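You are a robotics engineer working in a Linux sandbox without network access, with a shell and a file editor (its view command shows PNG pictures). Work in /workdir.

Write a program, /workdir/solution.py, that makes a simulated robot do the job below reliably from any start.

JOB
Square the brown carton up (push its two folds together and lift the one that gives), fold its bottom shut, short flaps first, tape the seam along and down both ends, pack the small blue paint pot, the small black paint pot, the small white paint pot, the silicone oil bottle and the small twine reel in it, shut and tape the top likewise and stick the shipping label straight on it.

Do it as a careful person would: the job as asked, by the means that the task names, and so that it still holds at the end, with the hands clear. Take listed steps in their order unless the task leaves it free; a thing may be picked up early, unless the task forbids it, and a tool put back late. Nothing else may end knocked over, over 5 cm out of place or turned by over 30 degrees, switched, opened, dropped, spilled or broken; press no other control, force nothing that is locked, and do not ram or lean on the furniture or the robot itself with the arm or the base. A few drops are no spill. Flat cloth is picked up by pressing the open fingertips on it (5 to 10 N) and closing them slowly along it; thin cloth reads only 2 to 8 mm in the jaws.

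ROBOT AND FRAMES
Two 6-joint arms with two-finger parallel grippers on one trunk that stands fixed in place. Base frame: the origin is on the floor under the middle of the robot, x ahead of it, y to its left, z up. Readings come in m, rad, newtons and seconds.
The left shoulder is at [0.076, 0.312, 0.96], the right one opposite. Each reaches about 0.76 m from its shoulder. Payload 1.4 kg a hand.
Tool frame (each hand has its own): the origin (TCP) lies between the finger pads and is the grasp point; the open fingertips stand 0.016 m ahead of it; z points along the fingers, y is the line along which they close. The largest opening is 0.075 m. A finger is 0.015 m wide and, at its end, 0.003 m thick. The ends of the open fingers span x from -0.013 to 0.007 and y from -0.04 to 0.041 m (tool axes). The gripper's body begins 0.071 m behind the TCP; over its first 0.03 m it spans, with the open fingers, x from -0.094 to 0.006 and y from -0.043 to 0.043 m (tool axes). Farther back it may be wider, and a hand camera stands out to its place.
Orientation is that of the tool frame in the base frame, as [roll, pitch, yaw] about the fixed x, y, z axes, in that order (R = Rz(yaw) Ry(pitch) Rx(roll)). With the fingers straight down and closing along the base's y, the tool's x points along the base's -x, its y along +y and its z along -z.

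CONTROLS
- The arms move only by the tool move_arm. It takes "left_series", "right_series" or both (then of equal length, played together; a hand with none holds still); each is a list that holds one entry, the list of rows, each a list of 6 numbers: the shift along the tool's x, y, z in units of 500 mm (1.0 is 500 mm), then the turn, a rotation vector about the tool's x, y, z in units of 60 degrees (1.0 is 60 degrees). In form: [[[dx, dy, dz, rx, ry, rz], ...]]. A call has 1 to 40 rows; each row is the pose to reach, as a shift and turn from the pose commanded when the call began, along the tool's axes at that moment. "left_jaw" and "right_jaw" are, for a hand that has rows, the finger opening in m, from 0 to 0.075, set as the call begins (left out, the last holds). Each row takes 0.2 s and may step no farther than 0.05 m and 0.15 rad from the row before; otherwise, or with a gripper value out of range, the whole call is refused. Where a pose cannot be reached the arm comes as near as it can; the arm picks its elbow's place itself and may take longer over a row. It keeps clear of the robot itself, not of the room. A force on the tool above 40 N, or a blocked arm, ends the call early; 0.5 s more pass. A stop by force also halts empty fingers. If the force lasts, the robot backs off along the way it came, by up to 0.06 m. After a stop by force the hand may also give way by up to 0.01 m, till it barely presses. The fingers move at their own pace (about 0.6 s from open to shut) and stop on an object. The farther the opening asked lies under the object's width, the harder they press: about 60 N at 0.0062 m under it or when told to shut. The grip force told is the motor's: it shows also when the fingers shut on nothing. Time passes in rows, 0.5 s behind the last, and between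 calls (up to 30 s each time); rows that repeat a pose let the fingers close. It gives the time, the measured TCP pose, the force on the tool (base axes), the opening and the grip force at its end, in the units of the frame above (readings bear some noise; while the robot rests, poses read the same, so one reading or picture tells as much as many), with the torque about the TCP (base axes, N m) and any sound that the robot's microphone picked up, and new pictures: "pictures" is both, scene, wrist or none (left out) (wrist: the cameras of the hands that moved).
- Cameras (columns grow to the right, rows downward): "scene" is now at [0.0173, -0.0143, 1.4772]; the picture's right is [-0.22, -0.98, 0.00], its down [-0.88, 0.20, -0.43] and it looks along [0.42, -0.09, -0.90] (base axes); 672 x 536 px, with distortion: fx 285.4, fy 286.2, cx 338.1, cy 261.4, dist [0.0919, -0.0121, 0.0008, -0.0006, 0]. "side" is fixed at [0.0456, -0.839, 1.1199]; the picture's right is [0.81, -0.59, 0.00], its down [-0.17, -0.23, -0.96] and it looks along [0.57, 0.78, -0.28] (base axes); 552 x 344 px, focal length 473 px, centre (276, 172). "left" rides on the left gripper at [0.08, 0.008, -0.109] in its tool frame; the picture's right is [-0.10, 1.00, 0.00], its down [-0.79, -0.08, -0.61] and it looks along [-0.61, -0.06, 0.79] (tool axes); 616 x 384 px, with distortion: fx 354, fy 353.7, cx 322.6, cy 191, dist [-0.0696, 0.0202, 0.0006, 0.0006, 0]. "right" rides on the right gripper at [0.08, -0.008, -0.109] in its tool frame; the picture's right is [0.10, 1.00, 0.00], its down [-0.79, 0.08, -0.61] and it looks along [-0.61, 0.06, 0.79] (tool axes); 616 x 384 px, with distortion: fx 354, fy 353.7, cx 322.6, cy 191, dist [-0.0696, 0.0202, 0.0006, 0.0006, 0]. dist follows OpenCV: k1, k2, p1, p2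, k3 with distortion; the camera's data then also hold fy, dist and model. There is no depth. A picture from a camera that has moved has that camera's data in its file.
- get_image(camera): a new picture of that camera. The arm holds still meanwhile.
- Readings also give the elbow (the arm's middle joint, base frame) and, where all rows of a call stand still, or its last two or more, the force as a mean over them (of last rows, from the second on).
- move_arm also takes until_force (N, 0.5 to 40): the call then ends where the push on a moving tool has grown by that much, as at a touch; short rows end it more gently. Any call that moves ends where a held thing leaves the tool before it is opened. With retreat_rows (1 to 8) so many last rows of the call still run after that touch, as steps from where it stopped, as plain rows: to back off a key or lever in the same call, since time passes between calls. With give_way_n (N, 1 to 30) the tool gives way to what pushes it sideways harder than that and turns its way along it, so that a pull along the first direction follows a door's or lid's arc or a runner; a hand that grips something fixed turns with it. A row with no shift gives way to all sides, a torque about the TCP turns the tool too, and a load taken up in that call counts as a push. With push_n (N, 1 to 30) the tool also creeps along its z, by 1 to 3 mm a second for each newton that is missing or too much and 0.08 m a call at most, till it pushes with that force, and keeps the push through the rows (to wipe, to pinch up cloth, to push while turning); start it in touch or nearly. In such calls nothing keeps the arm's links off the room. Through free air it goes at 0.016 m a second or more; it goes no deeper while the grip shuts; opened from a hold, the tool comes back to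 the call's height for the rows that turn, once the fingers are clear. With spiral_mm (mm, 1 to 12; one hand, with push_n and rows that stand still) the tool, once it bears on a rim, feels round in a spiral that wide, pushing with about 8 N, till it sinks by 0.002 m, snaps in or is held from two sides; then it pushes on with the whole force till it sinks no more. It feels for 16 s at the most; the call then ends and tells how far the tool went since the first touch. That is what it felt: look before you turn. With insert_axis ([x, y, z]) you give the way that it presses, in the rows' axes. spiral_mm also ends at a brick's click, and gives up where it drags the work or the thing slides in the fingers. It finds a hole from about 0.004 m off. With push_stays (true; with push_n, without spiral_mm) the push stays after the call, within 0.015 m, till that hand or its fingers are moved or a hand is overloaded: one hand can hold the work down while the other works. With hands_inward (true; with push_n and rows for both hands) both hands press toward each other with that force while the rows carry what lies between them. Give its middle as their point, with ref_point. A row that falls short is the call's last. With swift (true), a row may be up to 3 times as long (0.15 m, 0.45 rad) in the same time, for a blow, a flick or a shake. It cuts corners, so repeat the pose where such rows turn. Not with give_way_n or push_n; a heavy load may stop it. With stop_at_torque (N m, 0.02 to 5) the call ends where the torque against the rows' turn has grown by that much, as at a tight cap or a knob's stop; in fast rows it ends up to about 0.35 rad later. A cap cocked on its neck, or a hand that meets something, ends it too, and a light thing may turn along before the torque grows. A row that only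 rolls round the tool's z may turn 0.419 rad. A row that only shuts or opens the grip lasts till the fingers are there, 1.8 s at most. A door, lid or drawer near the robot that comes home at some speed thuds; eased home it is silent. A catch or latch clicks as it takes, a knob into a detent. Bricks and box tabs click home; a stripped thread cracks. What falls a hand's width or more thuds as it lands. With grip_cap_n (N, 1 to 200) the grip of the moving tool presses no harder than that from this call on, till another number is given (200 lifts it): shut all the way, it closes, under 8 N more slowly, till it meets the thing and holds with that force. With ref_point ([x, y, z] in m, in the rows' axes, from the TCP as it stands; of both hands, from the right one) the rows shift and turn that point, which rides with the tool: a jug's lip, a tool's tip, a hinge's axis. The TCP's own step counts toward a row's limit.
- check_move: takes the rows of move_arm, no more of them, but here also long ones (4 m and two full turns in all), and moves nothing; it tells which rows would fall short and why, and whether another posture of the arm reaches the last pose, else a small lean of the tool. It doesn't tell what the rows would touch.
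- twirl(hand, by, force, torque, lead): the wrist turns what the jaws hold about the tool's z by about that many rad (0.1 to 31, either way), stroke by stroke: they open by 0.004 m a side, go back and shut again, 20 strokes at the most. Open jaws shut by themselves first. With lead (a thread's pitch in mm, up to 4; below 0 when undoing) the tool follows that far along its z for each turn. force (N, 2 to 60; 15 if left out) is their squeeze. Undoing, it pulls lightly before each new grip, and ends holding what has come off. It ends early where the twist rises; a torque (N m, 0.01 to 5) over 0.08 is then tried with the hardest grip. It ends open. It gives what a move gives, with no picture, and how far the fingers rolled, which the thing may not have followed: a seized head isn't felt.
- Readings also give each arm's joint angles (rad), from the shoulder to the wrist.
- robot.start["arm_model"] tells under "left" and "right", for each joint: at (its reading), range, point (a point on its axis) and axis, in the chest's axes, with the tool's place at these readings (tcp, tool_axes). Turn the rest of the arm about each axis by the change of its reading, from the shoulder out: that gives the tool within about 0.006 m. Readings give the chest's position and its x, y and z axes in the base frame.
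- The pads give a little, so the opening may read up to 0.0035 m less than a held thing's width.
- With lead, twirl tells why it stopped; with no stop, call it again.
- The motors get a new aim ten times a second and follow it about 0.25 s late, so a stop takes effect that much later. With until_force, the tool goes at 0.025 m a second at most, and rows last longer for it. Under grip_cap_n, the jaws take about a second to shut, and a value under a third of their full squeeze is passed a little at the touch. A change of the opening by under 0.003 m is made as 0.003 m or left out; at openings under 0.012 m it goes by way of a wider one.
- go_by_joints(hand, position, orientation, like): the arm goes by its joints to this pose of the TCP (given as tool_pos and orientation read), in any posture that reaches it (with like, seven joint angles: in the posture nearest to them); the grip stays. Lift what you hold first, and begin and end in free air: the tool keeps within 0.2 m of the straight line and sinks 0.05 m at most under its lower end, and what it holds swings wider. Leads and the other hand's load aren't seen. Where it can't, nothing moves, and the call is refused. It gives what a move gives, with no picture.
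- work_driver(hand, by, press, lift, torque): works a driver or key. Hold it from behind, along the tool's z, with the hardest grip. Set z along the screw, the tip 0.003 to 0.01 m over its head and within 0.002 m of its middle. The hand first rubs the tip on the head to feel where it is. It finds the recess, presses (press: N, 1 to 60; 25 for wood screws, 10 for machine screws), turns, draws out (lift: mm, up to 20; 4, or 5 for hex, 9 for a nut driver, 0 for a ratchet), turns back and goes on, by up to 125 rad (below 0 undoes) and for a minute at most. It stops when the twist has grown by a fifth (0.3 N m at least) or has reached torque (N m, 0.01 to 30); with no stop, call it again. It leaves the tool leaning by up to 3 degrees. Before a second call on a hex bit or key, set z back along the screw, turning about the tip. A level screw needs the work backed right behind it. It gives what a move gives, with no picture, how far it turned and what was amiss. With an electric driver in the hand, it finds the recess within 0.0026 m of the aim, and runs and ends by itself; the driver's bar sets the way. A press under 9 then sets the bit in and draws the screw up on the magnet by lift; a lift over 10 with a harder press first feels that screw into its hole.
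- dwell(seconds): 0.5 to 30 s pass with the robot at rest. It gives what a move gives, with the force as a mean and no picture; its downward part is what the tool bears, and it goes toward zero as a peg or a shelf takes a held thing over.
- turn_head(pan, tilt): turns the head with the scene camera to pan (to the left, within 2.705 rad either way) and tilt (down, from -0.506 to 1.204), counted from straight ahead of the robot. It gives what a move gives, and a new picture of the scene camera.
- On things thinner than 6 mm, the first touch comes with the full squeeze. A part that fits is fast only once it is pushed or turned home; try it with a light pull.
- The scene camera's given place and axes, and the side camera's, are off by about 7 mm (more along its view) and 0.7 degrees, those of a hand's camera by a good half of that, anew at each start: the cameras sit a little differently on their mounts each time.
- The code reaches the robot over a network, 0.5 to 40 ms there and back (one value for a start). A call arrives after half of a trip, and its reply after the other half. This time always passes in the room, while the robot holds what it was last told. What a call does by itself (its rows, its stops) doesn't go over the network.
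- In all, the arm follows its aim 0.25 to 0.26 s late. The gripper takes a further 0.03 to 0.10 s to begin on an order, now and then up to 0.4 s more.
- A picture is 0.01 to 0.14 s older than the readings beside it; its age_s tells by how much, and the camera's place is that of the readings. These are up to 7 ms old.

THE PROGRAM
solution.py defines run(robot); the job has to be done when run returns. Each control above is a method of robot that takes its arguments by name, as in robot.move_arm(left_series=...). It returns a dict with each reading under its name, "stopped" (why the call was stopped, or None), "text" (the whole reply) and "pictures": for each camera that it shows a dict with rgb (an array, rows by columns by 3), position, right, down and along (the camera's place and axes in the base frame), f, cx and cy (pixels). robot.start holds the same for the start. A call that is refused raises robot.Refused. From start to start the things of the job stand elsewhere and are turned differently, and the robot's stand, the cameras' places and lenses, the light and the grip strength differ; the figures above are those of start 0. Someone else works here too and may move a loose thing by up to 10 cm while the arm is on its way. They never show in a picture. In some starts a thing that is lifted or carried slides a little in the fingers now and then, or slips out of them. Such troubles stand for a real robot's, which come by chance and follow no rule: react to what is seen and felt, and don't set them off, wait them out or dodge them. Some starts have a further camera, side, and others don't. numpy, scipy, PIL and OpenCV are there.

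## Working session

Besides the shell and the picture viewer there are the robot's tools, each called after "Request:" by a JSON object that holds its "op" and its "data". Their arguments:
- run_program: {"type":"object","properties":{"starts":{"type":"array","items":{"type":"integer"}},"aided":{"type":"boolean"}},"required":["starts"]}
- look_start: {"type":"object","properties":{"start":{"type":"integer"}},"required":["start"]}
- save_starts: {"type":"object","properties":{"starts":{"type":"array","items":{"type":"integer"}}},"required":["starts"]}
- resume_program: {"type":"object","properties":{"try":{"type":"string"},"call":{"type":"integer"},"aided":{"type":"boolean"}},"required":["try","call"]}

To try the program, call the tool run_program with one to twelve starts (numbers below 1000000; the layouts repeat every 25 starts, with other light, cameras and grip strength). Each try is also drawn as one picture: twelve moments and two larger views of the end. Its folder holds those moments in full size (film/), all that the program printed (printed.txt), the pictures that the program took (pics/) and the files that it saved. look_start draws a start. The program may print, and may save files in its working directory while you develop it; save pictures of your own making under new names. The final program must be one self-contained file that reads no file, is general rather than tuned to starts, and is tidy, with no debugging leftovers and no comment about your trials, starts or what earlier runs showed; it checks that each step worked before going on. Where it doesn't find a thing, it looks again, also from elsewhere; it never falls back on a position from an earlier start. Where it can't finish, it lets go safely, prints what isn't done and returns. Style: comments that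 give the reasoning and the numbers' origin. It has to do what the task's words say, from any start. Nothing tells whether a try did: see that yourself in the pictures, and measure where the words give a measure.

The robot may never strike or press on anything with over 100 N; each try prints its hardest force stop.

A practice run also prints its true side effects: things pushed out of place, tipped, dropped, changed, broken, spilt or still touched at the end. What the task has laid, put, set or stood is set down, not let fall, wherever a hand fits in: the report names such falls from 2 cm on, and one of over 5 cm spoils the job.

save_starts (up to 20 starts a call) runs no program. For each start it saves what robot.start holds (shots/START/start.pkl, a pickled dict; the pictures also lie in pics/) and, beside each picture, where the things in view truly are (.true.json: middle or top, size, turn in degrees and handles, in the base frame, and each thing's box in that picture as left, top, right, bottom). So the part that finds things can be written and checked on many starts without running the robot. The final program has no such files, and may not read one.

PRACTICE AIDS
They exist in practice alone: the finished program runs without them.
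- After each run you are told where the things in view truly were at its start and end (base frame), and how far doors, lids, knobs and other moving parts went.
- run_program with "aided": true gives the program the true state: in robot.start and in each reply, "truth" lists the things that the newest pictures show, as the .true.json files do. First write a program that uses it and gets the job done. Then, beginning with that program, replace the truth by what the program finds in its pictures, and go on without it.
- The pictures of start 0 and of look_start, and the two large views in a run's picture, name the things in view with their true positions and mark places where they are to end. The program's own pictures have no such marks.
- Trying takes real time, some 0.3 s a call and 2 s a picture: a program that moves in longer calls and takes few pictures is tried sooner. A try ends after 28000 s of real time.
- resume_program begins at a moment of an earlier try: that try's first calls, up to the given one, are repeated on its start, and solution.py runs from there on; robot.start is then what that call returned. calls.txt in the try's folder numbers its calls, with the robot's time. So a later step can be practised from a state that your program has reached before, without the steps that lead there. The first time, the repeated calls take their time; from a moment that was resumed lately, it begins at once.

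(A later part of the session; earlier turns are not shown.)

```bash
cd /workdir && cat src/p4_bench.py
```

```text
from p3_things import *  #dev

# ---------------------------------------------------------------------------------------------
# The job: what is known of the bench, and the tape gun's handling
# ---------------------------------------------------------------------------------------------

PARKED = {'left': frame([0.2, 0.58, 1.0], aim(50, 10)), 'right': frame([0.0, -0.66, 0.98], aim(-100, 10))}
# Before anything is found: all that lies on the bench is under 0.1 m high, but for a card that
# stands at its back.
LYING_THINGS = block(on_table(0.6, 0), 0.8, 1.8, 0.09)
BACK, BACK_HEIGHT = 0.68, 0.29


def handle_grip(side, tilt, along=0.025, up=-0.002):
    """A tool pose in the gun's frame. The fingers lean toward the nose; with side 1 the camera is on that side."""
    return frame([along, 0, up], axes(Ry(-tilt) @ -UP, [side, 0, 0]))


# The plain grips reach the gun as it is found, with more tilt the farther off that is. The working
# grip is turned half round, so that the wrist can hold the gun nose down at the carton; it needs the
# gun to lie turned outward. A gun that has fallen may need one of the other turned grips.
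PLAIN_GRIPS = [handle_grip(-1, tilt) for tilt in (0, 12, 24, 36)]
TURNED_GRIPS = [handle_grip(1, tilt) for tilt in (0, 12, -12, -24)]
WORKING_GRIP = handle_grip(1, 15, 0.048, -0.005)
HANDLE = 0.014, 0.036  # the opening on it: 22 mm across, 35 mm from corner to corner
FULL_GRIP, LOOSE = 200, 10

STARTED, SPRUNG = 22, 50  # a flap that has been bent to 45 or 90 degrees springs back to these
FOLDED = 33  # from this angle on, a fingertip takes a long flap down without sliding the carton
BOTTOM_UP, UPRIGHT = 0.177, 0.101  # height of the upper creases, on open flaps and on the bottom
# Edges of the fingers from tip to root: the four of the shut pair, and the back of one open finger.
SHUT_EDGES = np.array([[(tip, side * 0.003, 0.016), (root, side * 0.018, -0.04)]
                       for tip, root in ((-0.012, -0.058), (0.006, 0.006)) for side in (-1, 1)])
OPEN_EDGE = np.array([[(-0.003, -0.0405, 0.016), (-0.003, -0.0595, -0.04)]])


class Standing:
    """The standing carton: its frame on the bench, its upper creases' height, its flaps' angles."""

    def __init__(self, pose, rim, square):
        self.pose, self.rim, self.square, self.flaps = pose, rim, square, OPEN.copy()

    def plates(self, pose, square, *flaps):
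        return carton_plates(pose @ frame(UP * (self.rim - WALL / 2)), square, flaps,
                             OPEN if self.rim == BOTTOM_UP else SHUT)

    def model(self, pose, *shape):
        return card(self.plates(pose, *shape))

    def box(self):
        above = FLAP * np.cos(np.radians(min(self.flaps.min(), 85)))
        skew = HALF_WIDTH * abs(np.cos(np.radians(self.square)))
        out = CARD / 2 - FLAP * np.sin(np.radians(min(self.flaps.min(), 0)))
        return block(self.pose, 2 * (HALF_WIDTH + out), 2 * (HALF_LENGTH + skew + out), self.rim + above)

    def in_view(self):
        """The flaps whose angles a picture can tell: the long ones hide the short ones once they lean."""
        return (NEAR, FAR) if self.flaps[[NEAR, FAR]].max() > 15 else (NEAR, FAR, LEFT, RIGHT)

    def outline(self, picture, side=None, angle=None):
        """The pixels that the carton covers, or would cover with one flap at another angle."""
        flaps = np.where(np.arange(4) == side, angle, self.flaps)
        return picture.draw([plate.corners() for plate in self.plates(self.pose, self.square, *flaps)]) > 0

    def raised_flaps(self, picture):
        """The flaps' angles, put right where card shows beyond the outline as a raised flap would."""
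        flaps = self.flaps.copy()
        beyond = (cv2.dilate(self.outline(picture).astype(np.uint8), np.ones((5, 5))) == 0) & ~picture.hidden
        for side, angle in itertools.product(self.in_view(), (SPRUNG, STARTED, 0)):
            only = beyond & self.outline(picture, side, angle)
            if angle < self.flaps[side] - 15 and only.sum() > 25 and picture.layer('card')[only].mean() > 0.75:
                flaps[side] = angle
        return flaps

    def point(self, x, y, z=0.0):
        """A point in the carton's axes, with z counted from the upper creases."""
        return app(self.pose, [x, y, self.rim + z])

    def aim(self, heading, tilt, roll=0.0):
        return self.pose[:3, :3] @ aim(heading, tilt, roll)

    def flap(self, side, angle=0.0):
        """A frame in the middle of a flap's crease: z along the flap, x out of its outer face."""
        return self.pose @ carton_wall(side, self.square) @ frame(UP * self.rim, Ry(-angle))

    def way_down(self, side, last):
        """Angles 8 degrees apart for a finger that folds a flap, from well outside of it."""
        return range(last, int(self.flaps[side]) - 16, -8)[::-1]

    def folding(self, side, angle, R, place, reach=0.056, edges=SHUT_EDGES):
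        """The tool pose in which a finger holds a flap at this angle, at a place along its crease.

        At first the finger's slanting edge bears on the flap's free edge, which presses the carton
        down and keeps it from sliding. Once the flap lies along the finger, the tip takes over.
        """
        flap, runs = self.flap(side, angle), edges[:, 1] - edges[:, 0]
        seen = runs @ R.T @ self.flap(side)[:3, :3]
        slants = np.degrees(np.arctan2(-seen[:, 0], seen[:, 2]))
        k = slants.argmax()
        if angle >= slants[k]:
            return touching(app(flap, [0, place, reach]), R, edges[k, 0])
        share = (FLAP - reach) / np.hypot(seen[k, 0], seen[k, 2])
        return touching(app(flap, [0, place + share * seen[k, 1], FLAP]), R, edges[k, 0] + share * runs[k])


class Workplace:
    """Keeps track of the things on the bench, and finds them again when they have moved."""

    def __init__(self, robot):
        self.rig = Rig(robot)
        self.left, self.right = self.rig.arms
        self.eye = Eye(self.rig)
        self.edge = None
        self.lying, self.square, self.far_flaps = None, 2.0, OPEN  # the carton while it does not stand
        self.carton = None
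        self.gun = self.gun_home = self.gun_rest = self.grip = None
        self.feeder = None
        self.items = {}

    def feeder_box(self):
        return Box(self.feeder @ frame([0.015, 0, -LABEL_HEIGHT / 2]), [0.145, 0.12, LABEL_HEIGHT])

    def clutter(self, *without):
        """Boxes round all that is on the bench, but for the things named."""
        if self.edge is None:
            return [LYING_THINGS, block(on_table(BACK + 0.2, -0.15), 0.4, 0.8, BACK_HEIGHT)]
        boxes = {'back': block(on_table(max(BACK, self.edge + 0.44) + 0.2, -0.15), 0.4, 0.8, BACK_HEIGHT),
                 'feeder': self.feeder_box()}
        if self.carton is not None:
            boxes['carton'] = self.carton.box()
        else:
            corners = np.concatenate([plate.corners() for plate in lying_plates(frame(), self.square, self.far_flaps)])
            low, high = corners.min(0), corners.max(0)
            boxes['carton'] = Box(self.lying @ frame((low + high) / 2), high - low)
        if self.grip is None:
            boxes['handle'] = Box(self.gun, [0.12, 0.022, 0.03])
            boxes['gun'] = Box(self.gun @ frame([0.16, 0.018, 0]), [0.17, 0.125, 2 * GUN_HEIGHT])
        for item, pose in self.items.items():
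            boxes[item] = block(pose, item.width, item.width, item.height)
        return [box for name, box in boxes.items() if name not in without]

    def park(self, *arms):
        """Move hands out of the head camera's view."""
        for arm in arms or self.rig.arms:
            if apart(arm.pose, PARKED[arm.name]) > 0.06:
                arm.travel(PARKED[arm.name], self.clutter())

    def find(self, what, model, middle, reach, turns=(0,), shape=(), slack=(), picture=None, free=None):
        """Search round one or more poses; if that fails, again with the free hands parked and the head turned."""
        def pictures():
            yield picture or self.eye.scene()
            for arm in self.rig.arms if free is None else free:
                self.park(arm)
            for head in (HEAD, *OTHER_HEADS):
                yield self.eye.scene(head)

        sightings = []
        for each in pictures():
            seen = max((search(each, model, pose, reach, turns, shape, slack)
                        for pose in np.reshape(middle, (-1, 4, 4))), key=lambda seen: seen.merit)
            check(what, seen, each, model)  #dev
            if seen.clear:
                return seen
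            sightings += [seen] * seen.sure
        if not sightings:
            raise Trouble(f'the {what} is not to be seen')
        return max(sightings, key=lambda seen: seen.share)

    def track(self, what, model, pose, turns=(0,), shape=(), slack=(), hand=None, picture=None, free=None):
        """Measure a thing where it was last, with a hand's camera if one is given, or else search."""
        near = self.eye.take(hand.name) if hand else picture or self.eye.scene()
        seen = measure([near], model, pose, shape, slack)
        if hand and not seen.clear:
            # At the end of its reach a hand lies up to 20 mm from where it is thought to be.
            seen = search(near, model, pose, (0.03, 0.03), (0,), shape, slack)
        check(what, seen, near, model)  #dev
        if seen.clear:
            return seen
        # Someone else may have moved it by 0.1 m.
        return self.find(what, model, pose, (0.14, 0.14), turns, shape, slack, None if hand else near, free)

    def approach(self, locate, hover):
        """Bring the hands near a thing, and again if it has moved meanwhile or they had to leave."""
        pose = locate(False)
        for _ in range(3):
            hover()
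            hands = [arm.pose for arm in self.rig.arms]
            before, pose = pose, locate(True)
            if apart(pose, before) < 0.012 and np.linalg.norm(turn_between(pose, before)) < 0.15:
                if any(apart(arm.pose, hand) > 0.02 for arm, hand in zip(self.rig.arms, hands)):
                    hover()
                return
        raise Trouble('it does not stay in its place')

    def lying_model(self, pose, square):
        return card(lying_plates(pose, square, self.far_flaps))

    def locate_lying(self, near=False):
        seen = self.track('carton', self.lying_model, self.lying, range(-30, 31, 10), [self.square],
                          [0.1 if self.square < 3 else 8])
        self.lying, self.square = seen.pose, seen.shape[0]
        return self.lying

    def locate_carton(self, near=False, free=None):
        """With a hand near it, less of the carton is seen, so its shape is then taken as known."""
        carton, picture = self.carton, self.eye.scene()
        for _ in range(2):
            seen = self.track('carton', carton.model, carton.pose, range(-75, 91, 15), [carton.square, *carton.flaps],
                              [1] * 5 if near else [5, 6, 6, 6, 6], picture=picture, free=free)
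            carton.pose, carton.square, carton.flaps, picture = seen.pose, seen.shape[0], seen.shape[1:], seen.pictures[0]
            expected, carton.flaps = carton.flaps, carton.raised_flaps(picture)
            if (carton.flaps == expected).all():
                break
            print('   OPEN', carton.flaps.round())  #dev
        return carton.pose

    def locate_item(self, item, hand=None, picture=None):
        seen = self.track(item.name, item.model, self.items[item], hand=hand, picture=picture)
        # Whether it stands on the mat or beside it makes 4 mm in its measured place.
        foot = ground(seen.pictures[0], *seen.pose[:2, 3])[0]
        if abs(foot[2, 3] - seen.pose[2, 3]) > MAT / 2:
            foot[:3, 3] = measure(seen.pictures, item.model, foot).pose[:3, 3]
        self.items[item] = foot
        return foot

    def look_at_end(self):
        """A picture of the standing carton's right end and top, from the right hand's camera."""
        arm, carton = self.right, self.carton
        # The camera sees this place, in tool axes, from 0.3 m and just clear of the fingertips.
        in_view = np.array([-0.05, 0, 0.16])
        poses = [touching(carton.point(0, -HALF_LENGTH, -0.03), carton.aim(heading, tilt), in_view)
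                 for heading in (80, 70, 60, 50) for tilt in (38, 30, 22)]
        arm.travel(arm.choose(poses, lambda pose: [pose], self.clutter())[0], self.clutter(), 0.075)
        picture = self.eye.take('right')
        self.park(arm)
        return picture

    def tape_on_end(self, picture):
        """Places (x, z from the bench) in a 4 mm grid on the right end wall that show tape."""
        grid = cuboid(np.arange(-0.1, 0.1, 0.004), [-HALF_LENGTH - CARD / 2], np.arange(0, self.carton.rim - 0.004, 0.004))
        taped = grid[picture.at(picture.layer('tape'), picture.project(app(self.carton.pose, grid))) > 0.5]
        keep(picture, self.carton.model(self.carton.pose, 90, *self.carton.flaps), 'end'); print('   end', len(taped), *((taped.min(0), taped.max(0), np.median(taped, axis=0)) if len(taped) else ()))  #dev
        return taped[:, ::2]

    def see_flaps(self):
        """From above, a half-raised long flap hides in the carton's outline; from the end it shows."""
        carton = self.carton
        self.locate_carton()
        pictures = [self.eye.scene(), self.look_at_end()]

        def agreement(side, angle):
            # Of angles that the pictures cannot tell apart, the one that was expected wins.
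            return sum((picture.layer('card') - 0.5)[carton.outline(picture, side, angle) & ~picture.hidden].sum()
                       for picture in pictures) - abs(angle - carton.flaps[side])

        for side in 2 * carton.in_view():
            carton.flaps[side] = max([carton.flaps[side], *range(0, 91, 6)], key=lambda angle: agreement(side, angle))
        print('   flaps', carton.flaps.round(), flaps()); [keep(p, carton.model(carton.pose, carton.square, *carton.flaps), 'flaps') for p in pictures]  #dev

    def see_which_way_up(self):
        """With its bottom taped it has one outline whichever way up it is; the tape on its end tells."""
        if self.carton is None:
            self.carton = Standing(self.lying @ frame([-FLAP / 2, 0, 0]), UPRIGHT, 90.0)
        self.carton = Standing(self.carton.pose, BOTTOM_UP, 90.0)
        self.carton.flaps = SHUT.copy()
        self.park()
        pose = self.find('carton', self.carton.model, self.carton.pose, (0.15, 0.15), range(-75, 91, 15),
                         [90, *SHUT], [3] * 5).pose
        self.carton.pose = pose
        taped = self.tape_on_end(self.look_at_end())
        if len(taped) < 30:
            raise Trouble("no tape is seen on the carton's end")
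        x, z = np.median(taped, axis=0)
        if z < 0.05:
            self.carton = Standing(pose, UPRIGHT, 90.0)
        elif z < 0.11 and x > 0:
            self.carton, self.lying, self.square = None, pose @ frame([FLAP / 2, 0, 0]), 90.0
        elif z < 0.11:
            raise Trouble('the carton lies with its opening away from the hands')

    def see_open_carton(self):
        """While all its flaps are open it may lie, flat or squared to any degree, or stand."""
        picture, standing = self.eye.scene(), Standing(self.lying, BOTTOM_UP, 85.0)
        lying = max((search(picture, self.lying_model, self.lying, (0.14, 0.14), range(-30, 31, 15), [square], [8])
                     for square in (2, 25, 50, 75, 100)), key=lambda seen: seen.merit)
        upright = search(picture, standing.model, self.lying @ frame([0.05, 0, 0]),
                         (0.16, 0.14), range(-30, 31, 15), [85, *OPEN], [8] * 5)
        check('carton', lying, picture, self.lying_model); print('   upright', round(upright.merit, 2), round(lying.merit, 2))  #dev
        if not (lying.sure or upright.sure):
            raise Trouble('the carton is not to be seen')
        if upright.merit > lying.merit:
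            self.carton, standing.pose, standing.square = standing, upright.pose, upright.shape[0]
        else:
            self.lying, self.square = lying.pose, max(lying.shape[0], 2)

    def survey(self):
        """Calibrate on the flat carton, then find everything else."""
        self.park()
        flat = self.find('flat carton', flat_carton, on_table(0.45, -0.18), (0.2, 0.2), range(-40, 41, 10)).pose
        scenes, views = [self.eye.scene()], []
        flat = measure(scenes, flat_carton, flat).pose
        for arm in self.rig.arms:
            outline = app(flat, RING * [0.14, 0.2, 0] + [0, -HALF_WIDTH, 0])
            for angles in self.eye.viewpoints(arm, outline, self.clutter()):
                arm.travel(arm.posture(angles).tools[0], self.clutter(), jaw=0)
                picture = self.eye.take(arm.name)
                views.append((arm, arm.angles, picture))
            self.park(arm)
        scenes.append(self.eye.scene())
        again = measure(scenes[1:], flat_carton, flat)
        if not again.sure or apart(again.pose, flat) > 0.003:
            raise Trouble('the carton was moved during the calibration')
        self.lying = self.eye.calibrate(flat, scenes, views)
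        picture = self.eye.scene()
        self.gun = self.gun_home = self.find('tape gun', gun, frame([0.44, -0.56, TABLE + GUN_HEIGHT]),
                                             (0.2, 0.24), range(-40, 41, 10), picture=picture).pose
        self.feeder = self.find('label', feeder, frame([0.6, 0.1, TABLE + LABEL_HEIGHT]), (0.2, 0.3),
                                range(-30, 31, 15), picture=picture).pose
        self.items = {item: self.find(item.name, item.model, frame([0.44, 0.12, TABLE + MAT]), (0.24, 0.32),
                                      picture=picture).pose for item in ITEMS}
        self.edge = bench_edge(picture)

    def locate_gun(self):
        """If it has fallen, it is anywhere on the right of the bench, and in any of its attitudes."""
        seen, middle = measure([self.eye.scene()], gun, self.gun), frame([0.4, -0.56, TABLE + GUN_HEIGHT])
        if not (seen.clear and seen.share > 0.75):
            seen = self.find('tape gun', gun, middle @ GUN_ATTITUDES, (0.24, 0.4), range(0, 360, 20))
        check('tape gun', seen, seen.pictures[0], gun)  #dev
        self.gun = seen.pose

    def take_gun(self, grip, free=None, force=FULL_GRIP):
        arm = self.right

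        def locate(near):
            self.gun = self.track('tape gun', gun, self.gun, range(-30, 31, 10), hand=near and arm, free=free).pose
            return self.gun

        def hover():
            arm.travel(moved(self.gun @ grip, UP * 0.07), self.clutter(), jaw=0.06)

        self.approach(locate, hover)
        pose = self.gun @ grip
        arm.lead([moved(pose, UP * z) for z in (0.045, 0.025, 0.01, 0, 0)], step=0.012)
        if not HANDLE[0] < arm.grip(0, force) < HANDLE[1]:
            raise Trouble("the fingers missed the gun's handle")
        self.hold_gun(grip)
        trace_gun('grip')  #dev
        arm.go(moved(pose, UP * 0.02), moved(pose, UP * 0.1), step=0.02)
        trace_gun('lifted')  #dev
        self.feel_gun()

    def hold_gun(self, grip):
        self.grip = grip
        self.right.load = Load(np.c_[app(inv(grip), GUN_BALLS[:, :3]), GUN_BALLS[:, 3]], GUN_WEIGHT,
                               app(inv(grip), GUN_MIDDLE))

    def feel_gun(self):
        if self.right.opening < HANDLE[0]:
            raise Trouble('the gun has slipped out of the fingers')

    def see_gun_in_hand(self):
        """Correct the grip by how the held gun is seen; it can slide and turn between the pads.

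        The head sees the arm's own error too. Returns a grip that makes up for that, for use near here.
        """
        pictures = [self.eye.scene(), self.eye.take('right')]
        tool, (head, hand) = self.right.pose, [picture.pose for picture in pictures]
        shifts = cuboid(*[np.arange(-0.012, 0.013, 0.003)] * 2, [0])

        def held(grip):
            return gun(tool @ inv(grip))

        def fitted(grip):
            pictures[0].pose = head
            shift = pictures[0].best_shift(held(grip), shifts)[0]
            pictures[0].pose = moved(head, -shift)
            # The pads' normal is the tool's y, so it slides along x and z and turns about y.
            x, _, share = fit(pictures, lambda x: held(grip @ twist(x[:6])),
                              [0.008, 0.001, 0.004, 0.015, 0.06, 0.015, 0.004, 0.004, 0.004],
                              (0.016, 0.01, 0.006, 0.004), lambda x: [moved(head, -shift - x[6:]), hand])
            print('   droop', np.degrees(turn_between(self.grip, grip)).round(), 'arm', ((shift + x[6:]) * 1000).round()); check_held(x[:6], share, pictures, tool @ inv(grip @ twist(x[:6])), tool @ inv(self.grip))  #dev
            return share, grip @ twist(x[:6]), shift + x[6:]

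        # Its weight turns it by 2.5 degrees in the pads. Another angle has to fit clearly better.
        best = max((self.grip @ frame(R=Ry(droop)) for droop in range(-24, 25, 4)),
                   key=lambda grip: pictures[0].best_shift(held(grip), shifts)[1]
                   + pictures[1].best_shift(held(grip), ZERO[None])[1])
        usual, other = fitted(self.grip @ frame([0, 0, 0.002], Ry(2.5))), fitted(best)
        share, grip, shift = other if other[0] > usual[0] + 0.06 else usual
        if share < 0.4:
            raise Trouble('the gun is not as expected in the hand')
        self.hold_gun(grip)
        return grip @ inv(moved(tool, shift)) @ tool

    def put_gun(self, place):
        arm, pose = self.right, place @ self.grip
        arm.travel(moved(pose, UP * 0.09), self.clutter())
        self.feel_gun()
        arm.lead([moved(pose, UP * 0.04), moved(pose, UP * 0.012)])
        # With the weight no longer allowed for, the soft arm lets the gun down on the bench.
        arm.load, self.grip, self.gun = Load(), None, place
        arm.go(pose, step=0.01)
        arm.grip(0.06)
        clear = pose @ frame([0, 0, -0.04])
        arm.go(clear, moved(clear, UP * 0.05))

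    def rest_for_gun(self):
        """A bare place, as far to the right as can be, at which both grips reach the gun."""
        plain = self.right.choose(PLAIN_GRIPS, lambda grip: [moved(self.gun_home @ grip, UP * z) for z in (0, 0.07)])[0]
        picture, grips = self.eye.scene(), (plain, WORKING_GRIP)
        bare = np.maximum(picture.layer('bench'), picture.draw([points for points, _ in gun(self.gun)]) > 0)
        head = np.r_[RING * 0.06 + ROLL, RING[::2] * 0.03 + ROLLER, RING[::2] * 0.03 + [0.19, -0.01, 0]]
        places = [frame([x, y, TABLE + GUN_HEIGHT], Rz(yaw)) for x, y, yaw
                  in itertools.product(np.arange(0.22, 0.43, 0.02), np.arange(-0.77, -0.52, 0.02), range(0, 46, 5))]

        def cost(place):
            taken = 1 - picture.at(bare, picture.project(app(place, head - UP * GUN_HEIGHT))).mean()
            return 2 * taken + 0.7 * app(place, ROLL)[1]

        # The gun rests on its roll, which has to be well on the bench.
        return self.right.choose([place for place in places if app(place, ROLL)[0] > self.edge + 0.065],
                                 lambda place: [moved(place @ grip, UP * z) for grip in grips for z in (0, 0.07)],
                                 cost=cost)[0]
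```

```bash
cd /workdir && cat src/p3_things.py
```

```text
from p2_picture import *  #dev

# ---------------------------------------------------------------------------------------------
# The things of the job, by their measured sizes
# ---------------------------------------------------------------------------------------------

RING = np.c_[np.cos(np.arange(16) * np.pi / 8), np.sin(np.arange(16) * np.pi / 8), np.zeros(16)]


def drum(radius, low, high, middle=ZERO):
    return np.r_[RING * radius + UP * low, RING * radius + UP * high] + middle


def cuboid(xs, ys, zs):
    return np.array(list(itertools.product(xs, ys, zs)))


def rigid(parts):
    """The model of a rigid thing: its parts at a given pose."""
    return lambda M: [(app(M, points), colour) for points, colour in parts]


# The carton, between the mid-planes of its walls. Its frame has y along the seam and z toward the
# end that is up; its sides are named as the robot sees them while it stands.
HALF_WIDTH, HALF_LENGTH, WALL, FLAP, CARD = 0.0775, 0.105, 0.101, 0.078, 0.0035
NEAR, LEFT, FAR, RIGHT = range(4)
OPEN, SHUT = np.zeros(4), np.full(4, 90.0)


def carton_wall(side, square):
    """A frame in the middle of a wall, x outward; square is the angle between the walls."""
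    across = Rz(square - 90) @ [HALF_WIDTH, 0, 0]
    middle = (-across, [0, HALF_LENGTH, 0], across, [0, -HALF_LENGTH, 0])[side]
    return frame(middle, Rz(180 - 90 * side + side % 2 * (square - 90)))


def carton_plates(middle, square, upper=OPEN, lower=OPEN):
    """For each side its wall, its upper flap and its lower flap."""
    plates = []
    for side in range(4):
        wall, width = middle @ carton_wall(side, square), 2 * (HALF_LENGTH, HALF_WIDTH)[side % 2]
        plates.append(Box(wall, [CARD, width, WALL]))
        for end, angle in ((1, upper[side]), (-1, lower[side])):
            # The short flaps are hinged one card's thickness deeper, so that they lie underneath.
            crease = frame(UP * end * (WALL / 2 - CARD * (side % 2)), Ry(-end * angle))
            plates.append(Box(wall @ crease @ frame(UP * end * FLAP / 2), [CARD, width - 0.005, FLAP]))
    return plates


def lying_plates(M, square, far_flaps=OPEN):
    """The carton on its long wall, whose middle is at M; y points along that wall to the left fold."""
    across = Rz(square - 90) @ [HALF_WIDTH, 0, 0]
    return carton_plates(M @ frame(UP * CARD / 2, Ry(-90)) @ frame(across), square, OPEN, far_flaps)


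def card(plates):
    return [(plate.corners(), 'card') for plate in plates]


def flat_carton(M):
    return card(lying_plates(M, 2))


# The tape gun lies on its side. Its frame is in the middle of the handle, x toward the head.
GUN_HEIGHT, GUN_WEIGHT, GUN_MIDDLE = 0.029, 3.7, np.array([0.115, 0.012, 0])
ROLL, ROLLER, ROLLER_RADIUS = np.array([0.13, 0.027, 0]), np.array([0.234, -0.032, 0]), 0.012
GUN_BALLS = np.array([(-0.04, 0, 0, 0.025), (0, 0, 0, 0.025), (0.04, 0, 0, 0.025), (*ROLL, 0.058),
                      (0.17, 0, 0, 0.035), (0.225, -0.025, 0, 0.032)])
GUN_PARTS = [(cuboid((-0.06, 0.07), (-0.011, 0.011), (-0.0135, 0.0135)), 'red'),
             (np.r_[drum(0.012, -0.026, 0.026, ROLLER), drum(0.012, -0.026, 0.026, [0.18, 0, 0])], None),
             (drum(0.053, -0.0245, 0.0245, ROLL), 'tape')]
GUN_PLATE = np.c_[[0.057, 0.057, 0.156, 0.235, 0.226, 0.155], [-0.015, 0.04, 0.041, -0.025, -0.04, -0.025],
                  np.full(6, -0.028)]
OVER = frame(R=Rx(180))
# After a fall it may also lie on its other side, or stand on its handle's end and its roll or its roller.
GUN_ATTITUDES = np.array([frame(), OVER, frame(UP * 0.005, Ry(-20) @ Rx(-90)), frame(UP * -0.011, Ry(-6) @ Rx(90))])
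HEAD_PLACE = np.array([0, 0, 1.48])


def gun(M):
    """On its proper side it shows the roll's hub; on the other one a steel plate covers half of that."""
    side = np.sign(app(inv(M), HEAD_PLACE)[2])
    plate = GUN_PLATE if side < 0 else np.tile(ROLLER, (len(GUN_PLATE), 1))
    return rigid([*GUN_PARTS, (drum(0.0355, 0.023 * side, 0.024 * side, ROLL), 'red'), (plate, None)])(M)


# The label lies on its feeder. Their frame is in the label's middle, x away from its free end.
LABEL_HEIGHT, LABEL = 0.075, cuboid((-0.057, 0.057), (-0.038, 0.038), (0, 0.0001))
FEEDER = cuboid((-0.028, 0.084), (-0.06, 0.06), (-LABEL_HEIGHT, -0.001))
label = rigid([(LABEL, 'white')])
feeder = rigid([(FEEDER, 'black'), (LABEL, 'white')])


class Item:
    """A thing to be packed, with its frame under its foot.

    It is taken by its top, with the TCP at the height grip; held is its width there.
    """

    def __init__(self, name, height, width, grip, held, parts):
        self.name, self.height, self.width, self.model = name, height, width, rigid(parts)
        self.grip, self.held = grip, held


def paint_pot(colour):
    # The paper label on the lower half may face any way.
    return Item(f'{colour} paint pot', 0.06, 0.044, 0.06, 0.037, [
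        (drum(0.022, 0, 0.032), None), (drum(0.0215, 0.032, 0.038), colour), (drum(0.0187, 0.047, 0.0595), colour)])


MAT = 0.006
ITEMS = [paint_pot('blue'), paint_pot('black'), paint_pot('white'),
         Item('oil bottle', 0.074, 0.032, 0.054, 0.031,
              [(drum(0.016, 0, 0.04), None), (np.r_[drum(0.0155, 0.04, 0.05), drum(0.008, 0.05, 0.06)], 'yellow'),
               (drum(0.0092, 0.062, 0.074), 'white')]),
         Item('twine reel', 0.052, 0.044, 0.048, 0.043,
              [(drum(0.0195, 0.003, 0.05), 'red'), (drum(0.022, 0.05, 0.052), 'buff')])]


# ---------------------------------------------------------------------------------------------
# Looking
# ---------------------------------------------------------------------------------------------

class Sighting:
    """Where a thing was seen, its further measures, and how far to trust that."""

    def __init__(self, pictures, pose, shape, doubt, share, score):
        self.pictures, self.pose, self.shape = pictures, pose, shape
        self.doubt, self.share, self.score, self.merit = doubt, share, score, score + 0.5 * share

    @property
    def sure(self):
        """Most of the outline is there, the colours fill it, and its place is known to 4 mm."""
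        return bool(self.share > 0.55 and self.score > 0.35 and self.doubt[:2].max() < 0.004)

    @property
    def clear(self):
        """No second look is needed. A model with free measures can be bent to fit a wrong place."""
        return self.sure and (self.share > 0.75 or not len(self.shape))


def measure(pictures, model, guess, shape=(), slack=()):
    """Fits model(pose, *shape) near a guess: the pose shifts and turns on the bench."""
    def placed(x):
        return frame(guess[:3, 3] + [x[0], x[1], 0], Rz(x[2]) @ guess[:3, :3])

    def parts(x):
        return model(placed(x), *(shape + x[3:]))

    x, doubt, share = fit(pictures, parts, [0.01, 0.01, 8, *slack], (0.016, 0.01, 0.006, 0.004))
    score = max(picture.best_shift(parts(x), ZERO[None])[1] for picture in pictures)
    return Sighting(pictures, placed(x), shape + x[3:], doubt, share, score)


def search(picture, model, middle, reach, turns=(0,), shape=(), slack=()):
    """The best sighting within reach (along x, y) of a pose, at about one of these turns from it."""
    # A thing looks much the same within 8 cm, so one drawing serves a tile of twice that.
    tiles = [np.linspace(-r, r, 2 * int(np.ceil(r / 0.08)) + 1) for r in reach]
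    shifts = np.array(list(itertools.product(*[np.arange(0, 2 * (t[1] - t[0]), 0.003) - (t[1] - t[0])
                                               for t in tiles], [0])))
    found = []
    for x, y, by in itertools.product(tiles[0][1::2], tiles[1][1::2], turns):
        seed = frame(middle[:3, 3] + [x, y, 0], Rz(by) @ middle[:3, :3])
        shift, score = picture.best_shift(model(seed, *shape), shifts)
        found.append((score, moved(seed, shift)))
    found.sort(key=lambda pair: -pair[0])

    def refined(pose):
        # The fit draws a long thing round by 4 degrees at the most, so the turns in between are tried first.
        step, near = np.ptp(turns) / max(len(turns) - 1, 1), cuboid(*[np.arange(-0.03, 0.031, 0.003)] * 2, [0])
        seeds = [frame(pose[:3, 3], Rz(by) @ pose[:3, :3]) for by in np.unique(np.linspace(-0.6, 0.6, 7) * step)]
        fits = [picture.best_shift(model(seed, *shape), near) for seed in seeds]
        best = np.argmax([score for _, score in fits])
        return measure([picture], model, moved(seeds[best], fits[best][0]), shape, slack)

    return max((refined(pose) for _, pose in found[:3]), key=lambda seen: seen.merit)


def bench_edge(picture):
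    """The x at which the bench begins; its edge runs along y."""
    xs, ys = np.arange(0.14, 0.5, 0.003), np.arange(-0.72, 0.3, 0.01)
    pixels = picture.project(cuboid(xs, ys, [TABLE]))
    seen = (picture.at(picture.hidden, pixels) == 0).reshape(len(xs), -1)
    wood = picture.at(picture.layer('bench'), pixels).reshape(len(xs), -1)
    rise = (wood[4:] - wood[:-4]) * seen[4:] * seen[:-4]
    return xs[2 + np.convolve(rise.sum(1), np.ones(3), 'same').argmax()]


def ground(picture, x, y):
    """A level frame on the mat or the bench at x, y, and the share of a disc there that shows it."""
    pixels = picture.project(np.r_[RING[::2] * 0.015, RING * 0.03] + [x, y, TABLE + MAT / 2])
    seen = picture.at(picture.hidden, pixels) == 0
    mat, bench = ((picture.at(picture.layer(colour), pixels) * seen).mean() for colour in ('mat', 'bench'))
    return frame([x, y, TABLE + MAT * (mat > bench)]), max(mat, bench)


# Pan and tilt from which the head sees the whole bench, and two others to look again from.
HEAD, OTHER_HEADS = (-0.35, 1.0), ((0.15, 0.95), (-0.8, 1.0))
BALL = np.r_[RING, RING[:, [2, 0, 1]], RING[:, [1, 2, 0]]]


class Eye:
    """The cameras. Its pictures come with corrected poses and with the arms marked as hidden."""

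    def __init__(self, rig):
        self.rig, self.head, self.bench = rig, None, {}
        self.errors = {name: np.zeros(6) for name in ('scene', 'left', 'right')}
        self.mounts = {arm.name: inv(arm.reading) @ Picture(rig.robot.start['pictures'][arm.name]).told
                       for arm in rig.arms}

    def hand_cameras(self, arm, angles):
        return arm.posture(angles).tools @ self.mounts[arm.name] @ twist(self.errors[arm.name])

    def take(self, camera):
        picture = Picture(self.rig.call('get_image', camera=camera)['pictures'][camera])
        picture.pose = picture.told @ twist(self.errors[camera])
        for arm in self.rig.arms:
            if arm.name == camera:
                picture.pose = self.hand_cameras(arm, arm.angles)[0]
                # The hand is dark, so the dark pixels near its drawing are taken for it too.
                hand = [finger_points(arm.opening, 1), finger_points(arm.opening, -1),
                        HAND_BODY[HAND_BODY[:, 2] > -0.09]]
                drawn = picture.draw([app(arm.pose, part) for part in hand])
                dark = (cv2.dilate(drawn, np.ones((31, 31))) > 0) & (picture.tones[..., 2] < 4.45)
                picture.hidden |= cv2.dilate(drawn | dark, np.ones((7, 7))) > 0
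        for arm in self.rig.arms:
            if arm.name != camera:
                balls = arm.balls(loaded=False)
                balls = balls[app(inv(picture.pose), balls[:, :3])[:, 2] > balls[:, 3] + 0.02]
                picture.hide([ball[:3] + (ball[3] + 0.005) * BALL for ball in balls])
        picture.bench = self.bench[camera] if camera in self.bench else bench_tones([picture])
        return picture

    def scene(self, head=HEAD):
        if head != self.head:
            self.rig.call('turn_head', pan=head[0], tilt=head[1])
            self.head = head
        return self.take('scene')

    def viewpoints(self, arm, points, boxes, count=7):
        """Postures, as unlike as can be, from which the hand's camera sees most of the points."""
        # The ranges keep the hand over the bench and the joints off their stops.
        Q = np.random.default_rng(0).uniform([-1.3, -0.4, 0.6, -1.4, 0.3, -1.9],
                                             [1.5, 1.2, 2.6, 1.4, 2.8, 1.9], (200000, 6))
        cameras = self.hand_cameras(arm, Q)
        seen = (points - cameras[:, None, :3, 3]) @ cameras[:, :3, :3]
        u, v = np.moveaxis(seen[..., :2] / seen[..., 2:].clip(0.01), 2, 0)
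        # The shut fingers fill a wedge at the bottom of the picture.
        share = ((abs(u) < 0.8) & (v > -0.48) & (v < np.minimum(0.35, abs(u) - 0.1))).mean(1)
        # From 33 degrees up, the camera looks over the things that stand beside the points.
        away = np.linalg.norm(seen.mean(1), axis=1)
        good = (share > 0.8) & (away < 0.58) & (cameras[:, 2, 3] - TABLE > 0.55 * away)
        Q = Q[good][arm.room(Q[good], boxes) > 0.04]
        self.candidates = len(Q)  #dev
        if len(Q) < count:
            raise Trouble(f'the {arm.name} camera cannot be brought over the carton')
        chosen = [Q[np.linalg.norm(Q - Q.mean(0), axis=1).argmax()]]
        while len(chosen) < count:
            chosen.append(Q[cdist(Q, chosen).min(1).argmax()])
        return sorted(chosen, key=lambda q: q[0])

    def calibrate(self, flat, scenes, views):
        """Finds the joints' and cameras' errors from pictures of the flat carton, whose size is known.

        views holds (arm, angles, picture). Returns where the carton lies.
        """
        names = list(self.errors)
        for name in names:
            own = scenes if name == 'scene' else [picture for arm, _, picture in views if arm.name == name]
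            self.bench[name] = bench_tones(own, app(flat, np.r_[RING * 0.03, RING * 0.06] + [0, -HALF_WIDTH, 0]))
            for picture in own:
                picture.bench, picture.layers = self.bench[name], {}

        def cameras(x):
            self.errors = dict(zip(names, x[3:21].reshape(3, 6)))
            self.rig.left.zero, self.rig.right.zero = x[21:].reshape(2, 6)
            return ([picture.told @ twist(self.errors['scene']) for picture in scenes]
                    + [self.hand_cameras(arm, angles)[0] for arm, angles, _ in views])

        def placed(x):
            return flat @ frame([x[0], x[1], 0], Rz(x[2]))

        # The cameras' errors are as the robot's description gives them; its 2 to 6 degrees at the
        # hand are shared among the joints, most at the wrist.
        spread = np.r_[0.02, 0.02, 2, 0.007, 0.007, 0.012, [0.012] * 3, 2 * ([0.003] * 3 + [0.006] * 3),
                       2 * [0.02, 0.02, 0.02, 0.035, 0.045, 0.05]]
        x, _, share = fit(scenes + [picture for _, _, picture in views], lambda x: flat_carton(placed(x)),
                          spread, (0.06, 0.04, 0.025, 0.015, 0.008, 0.004), cameras)
        print('  calibration', round(share, 2), (x[3:6] * 1000).round(), np.degrees(x[21:]).round(1))  #dev
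        if share < 0.6:
            self.bench = {}
            cameras(0 * x)
            raise Trouble('the pictures of the flat carton do not agree')
        return placed(x)
```

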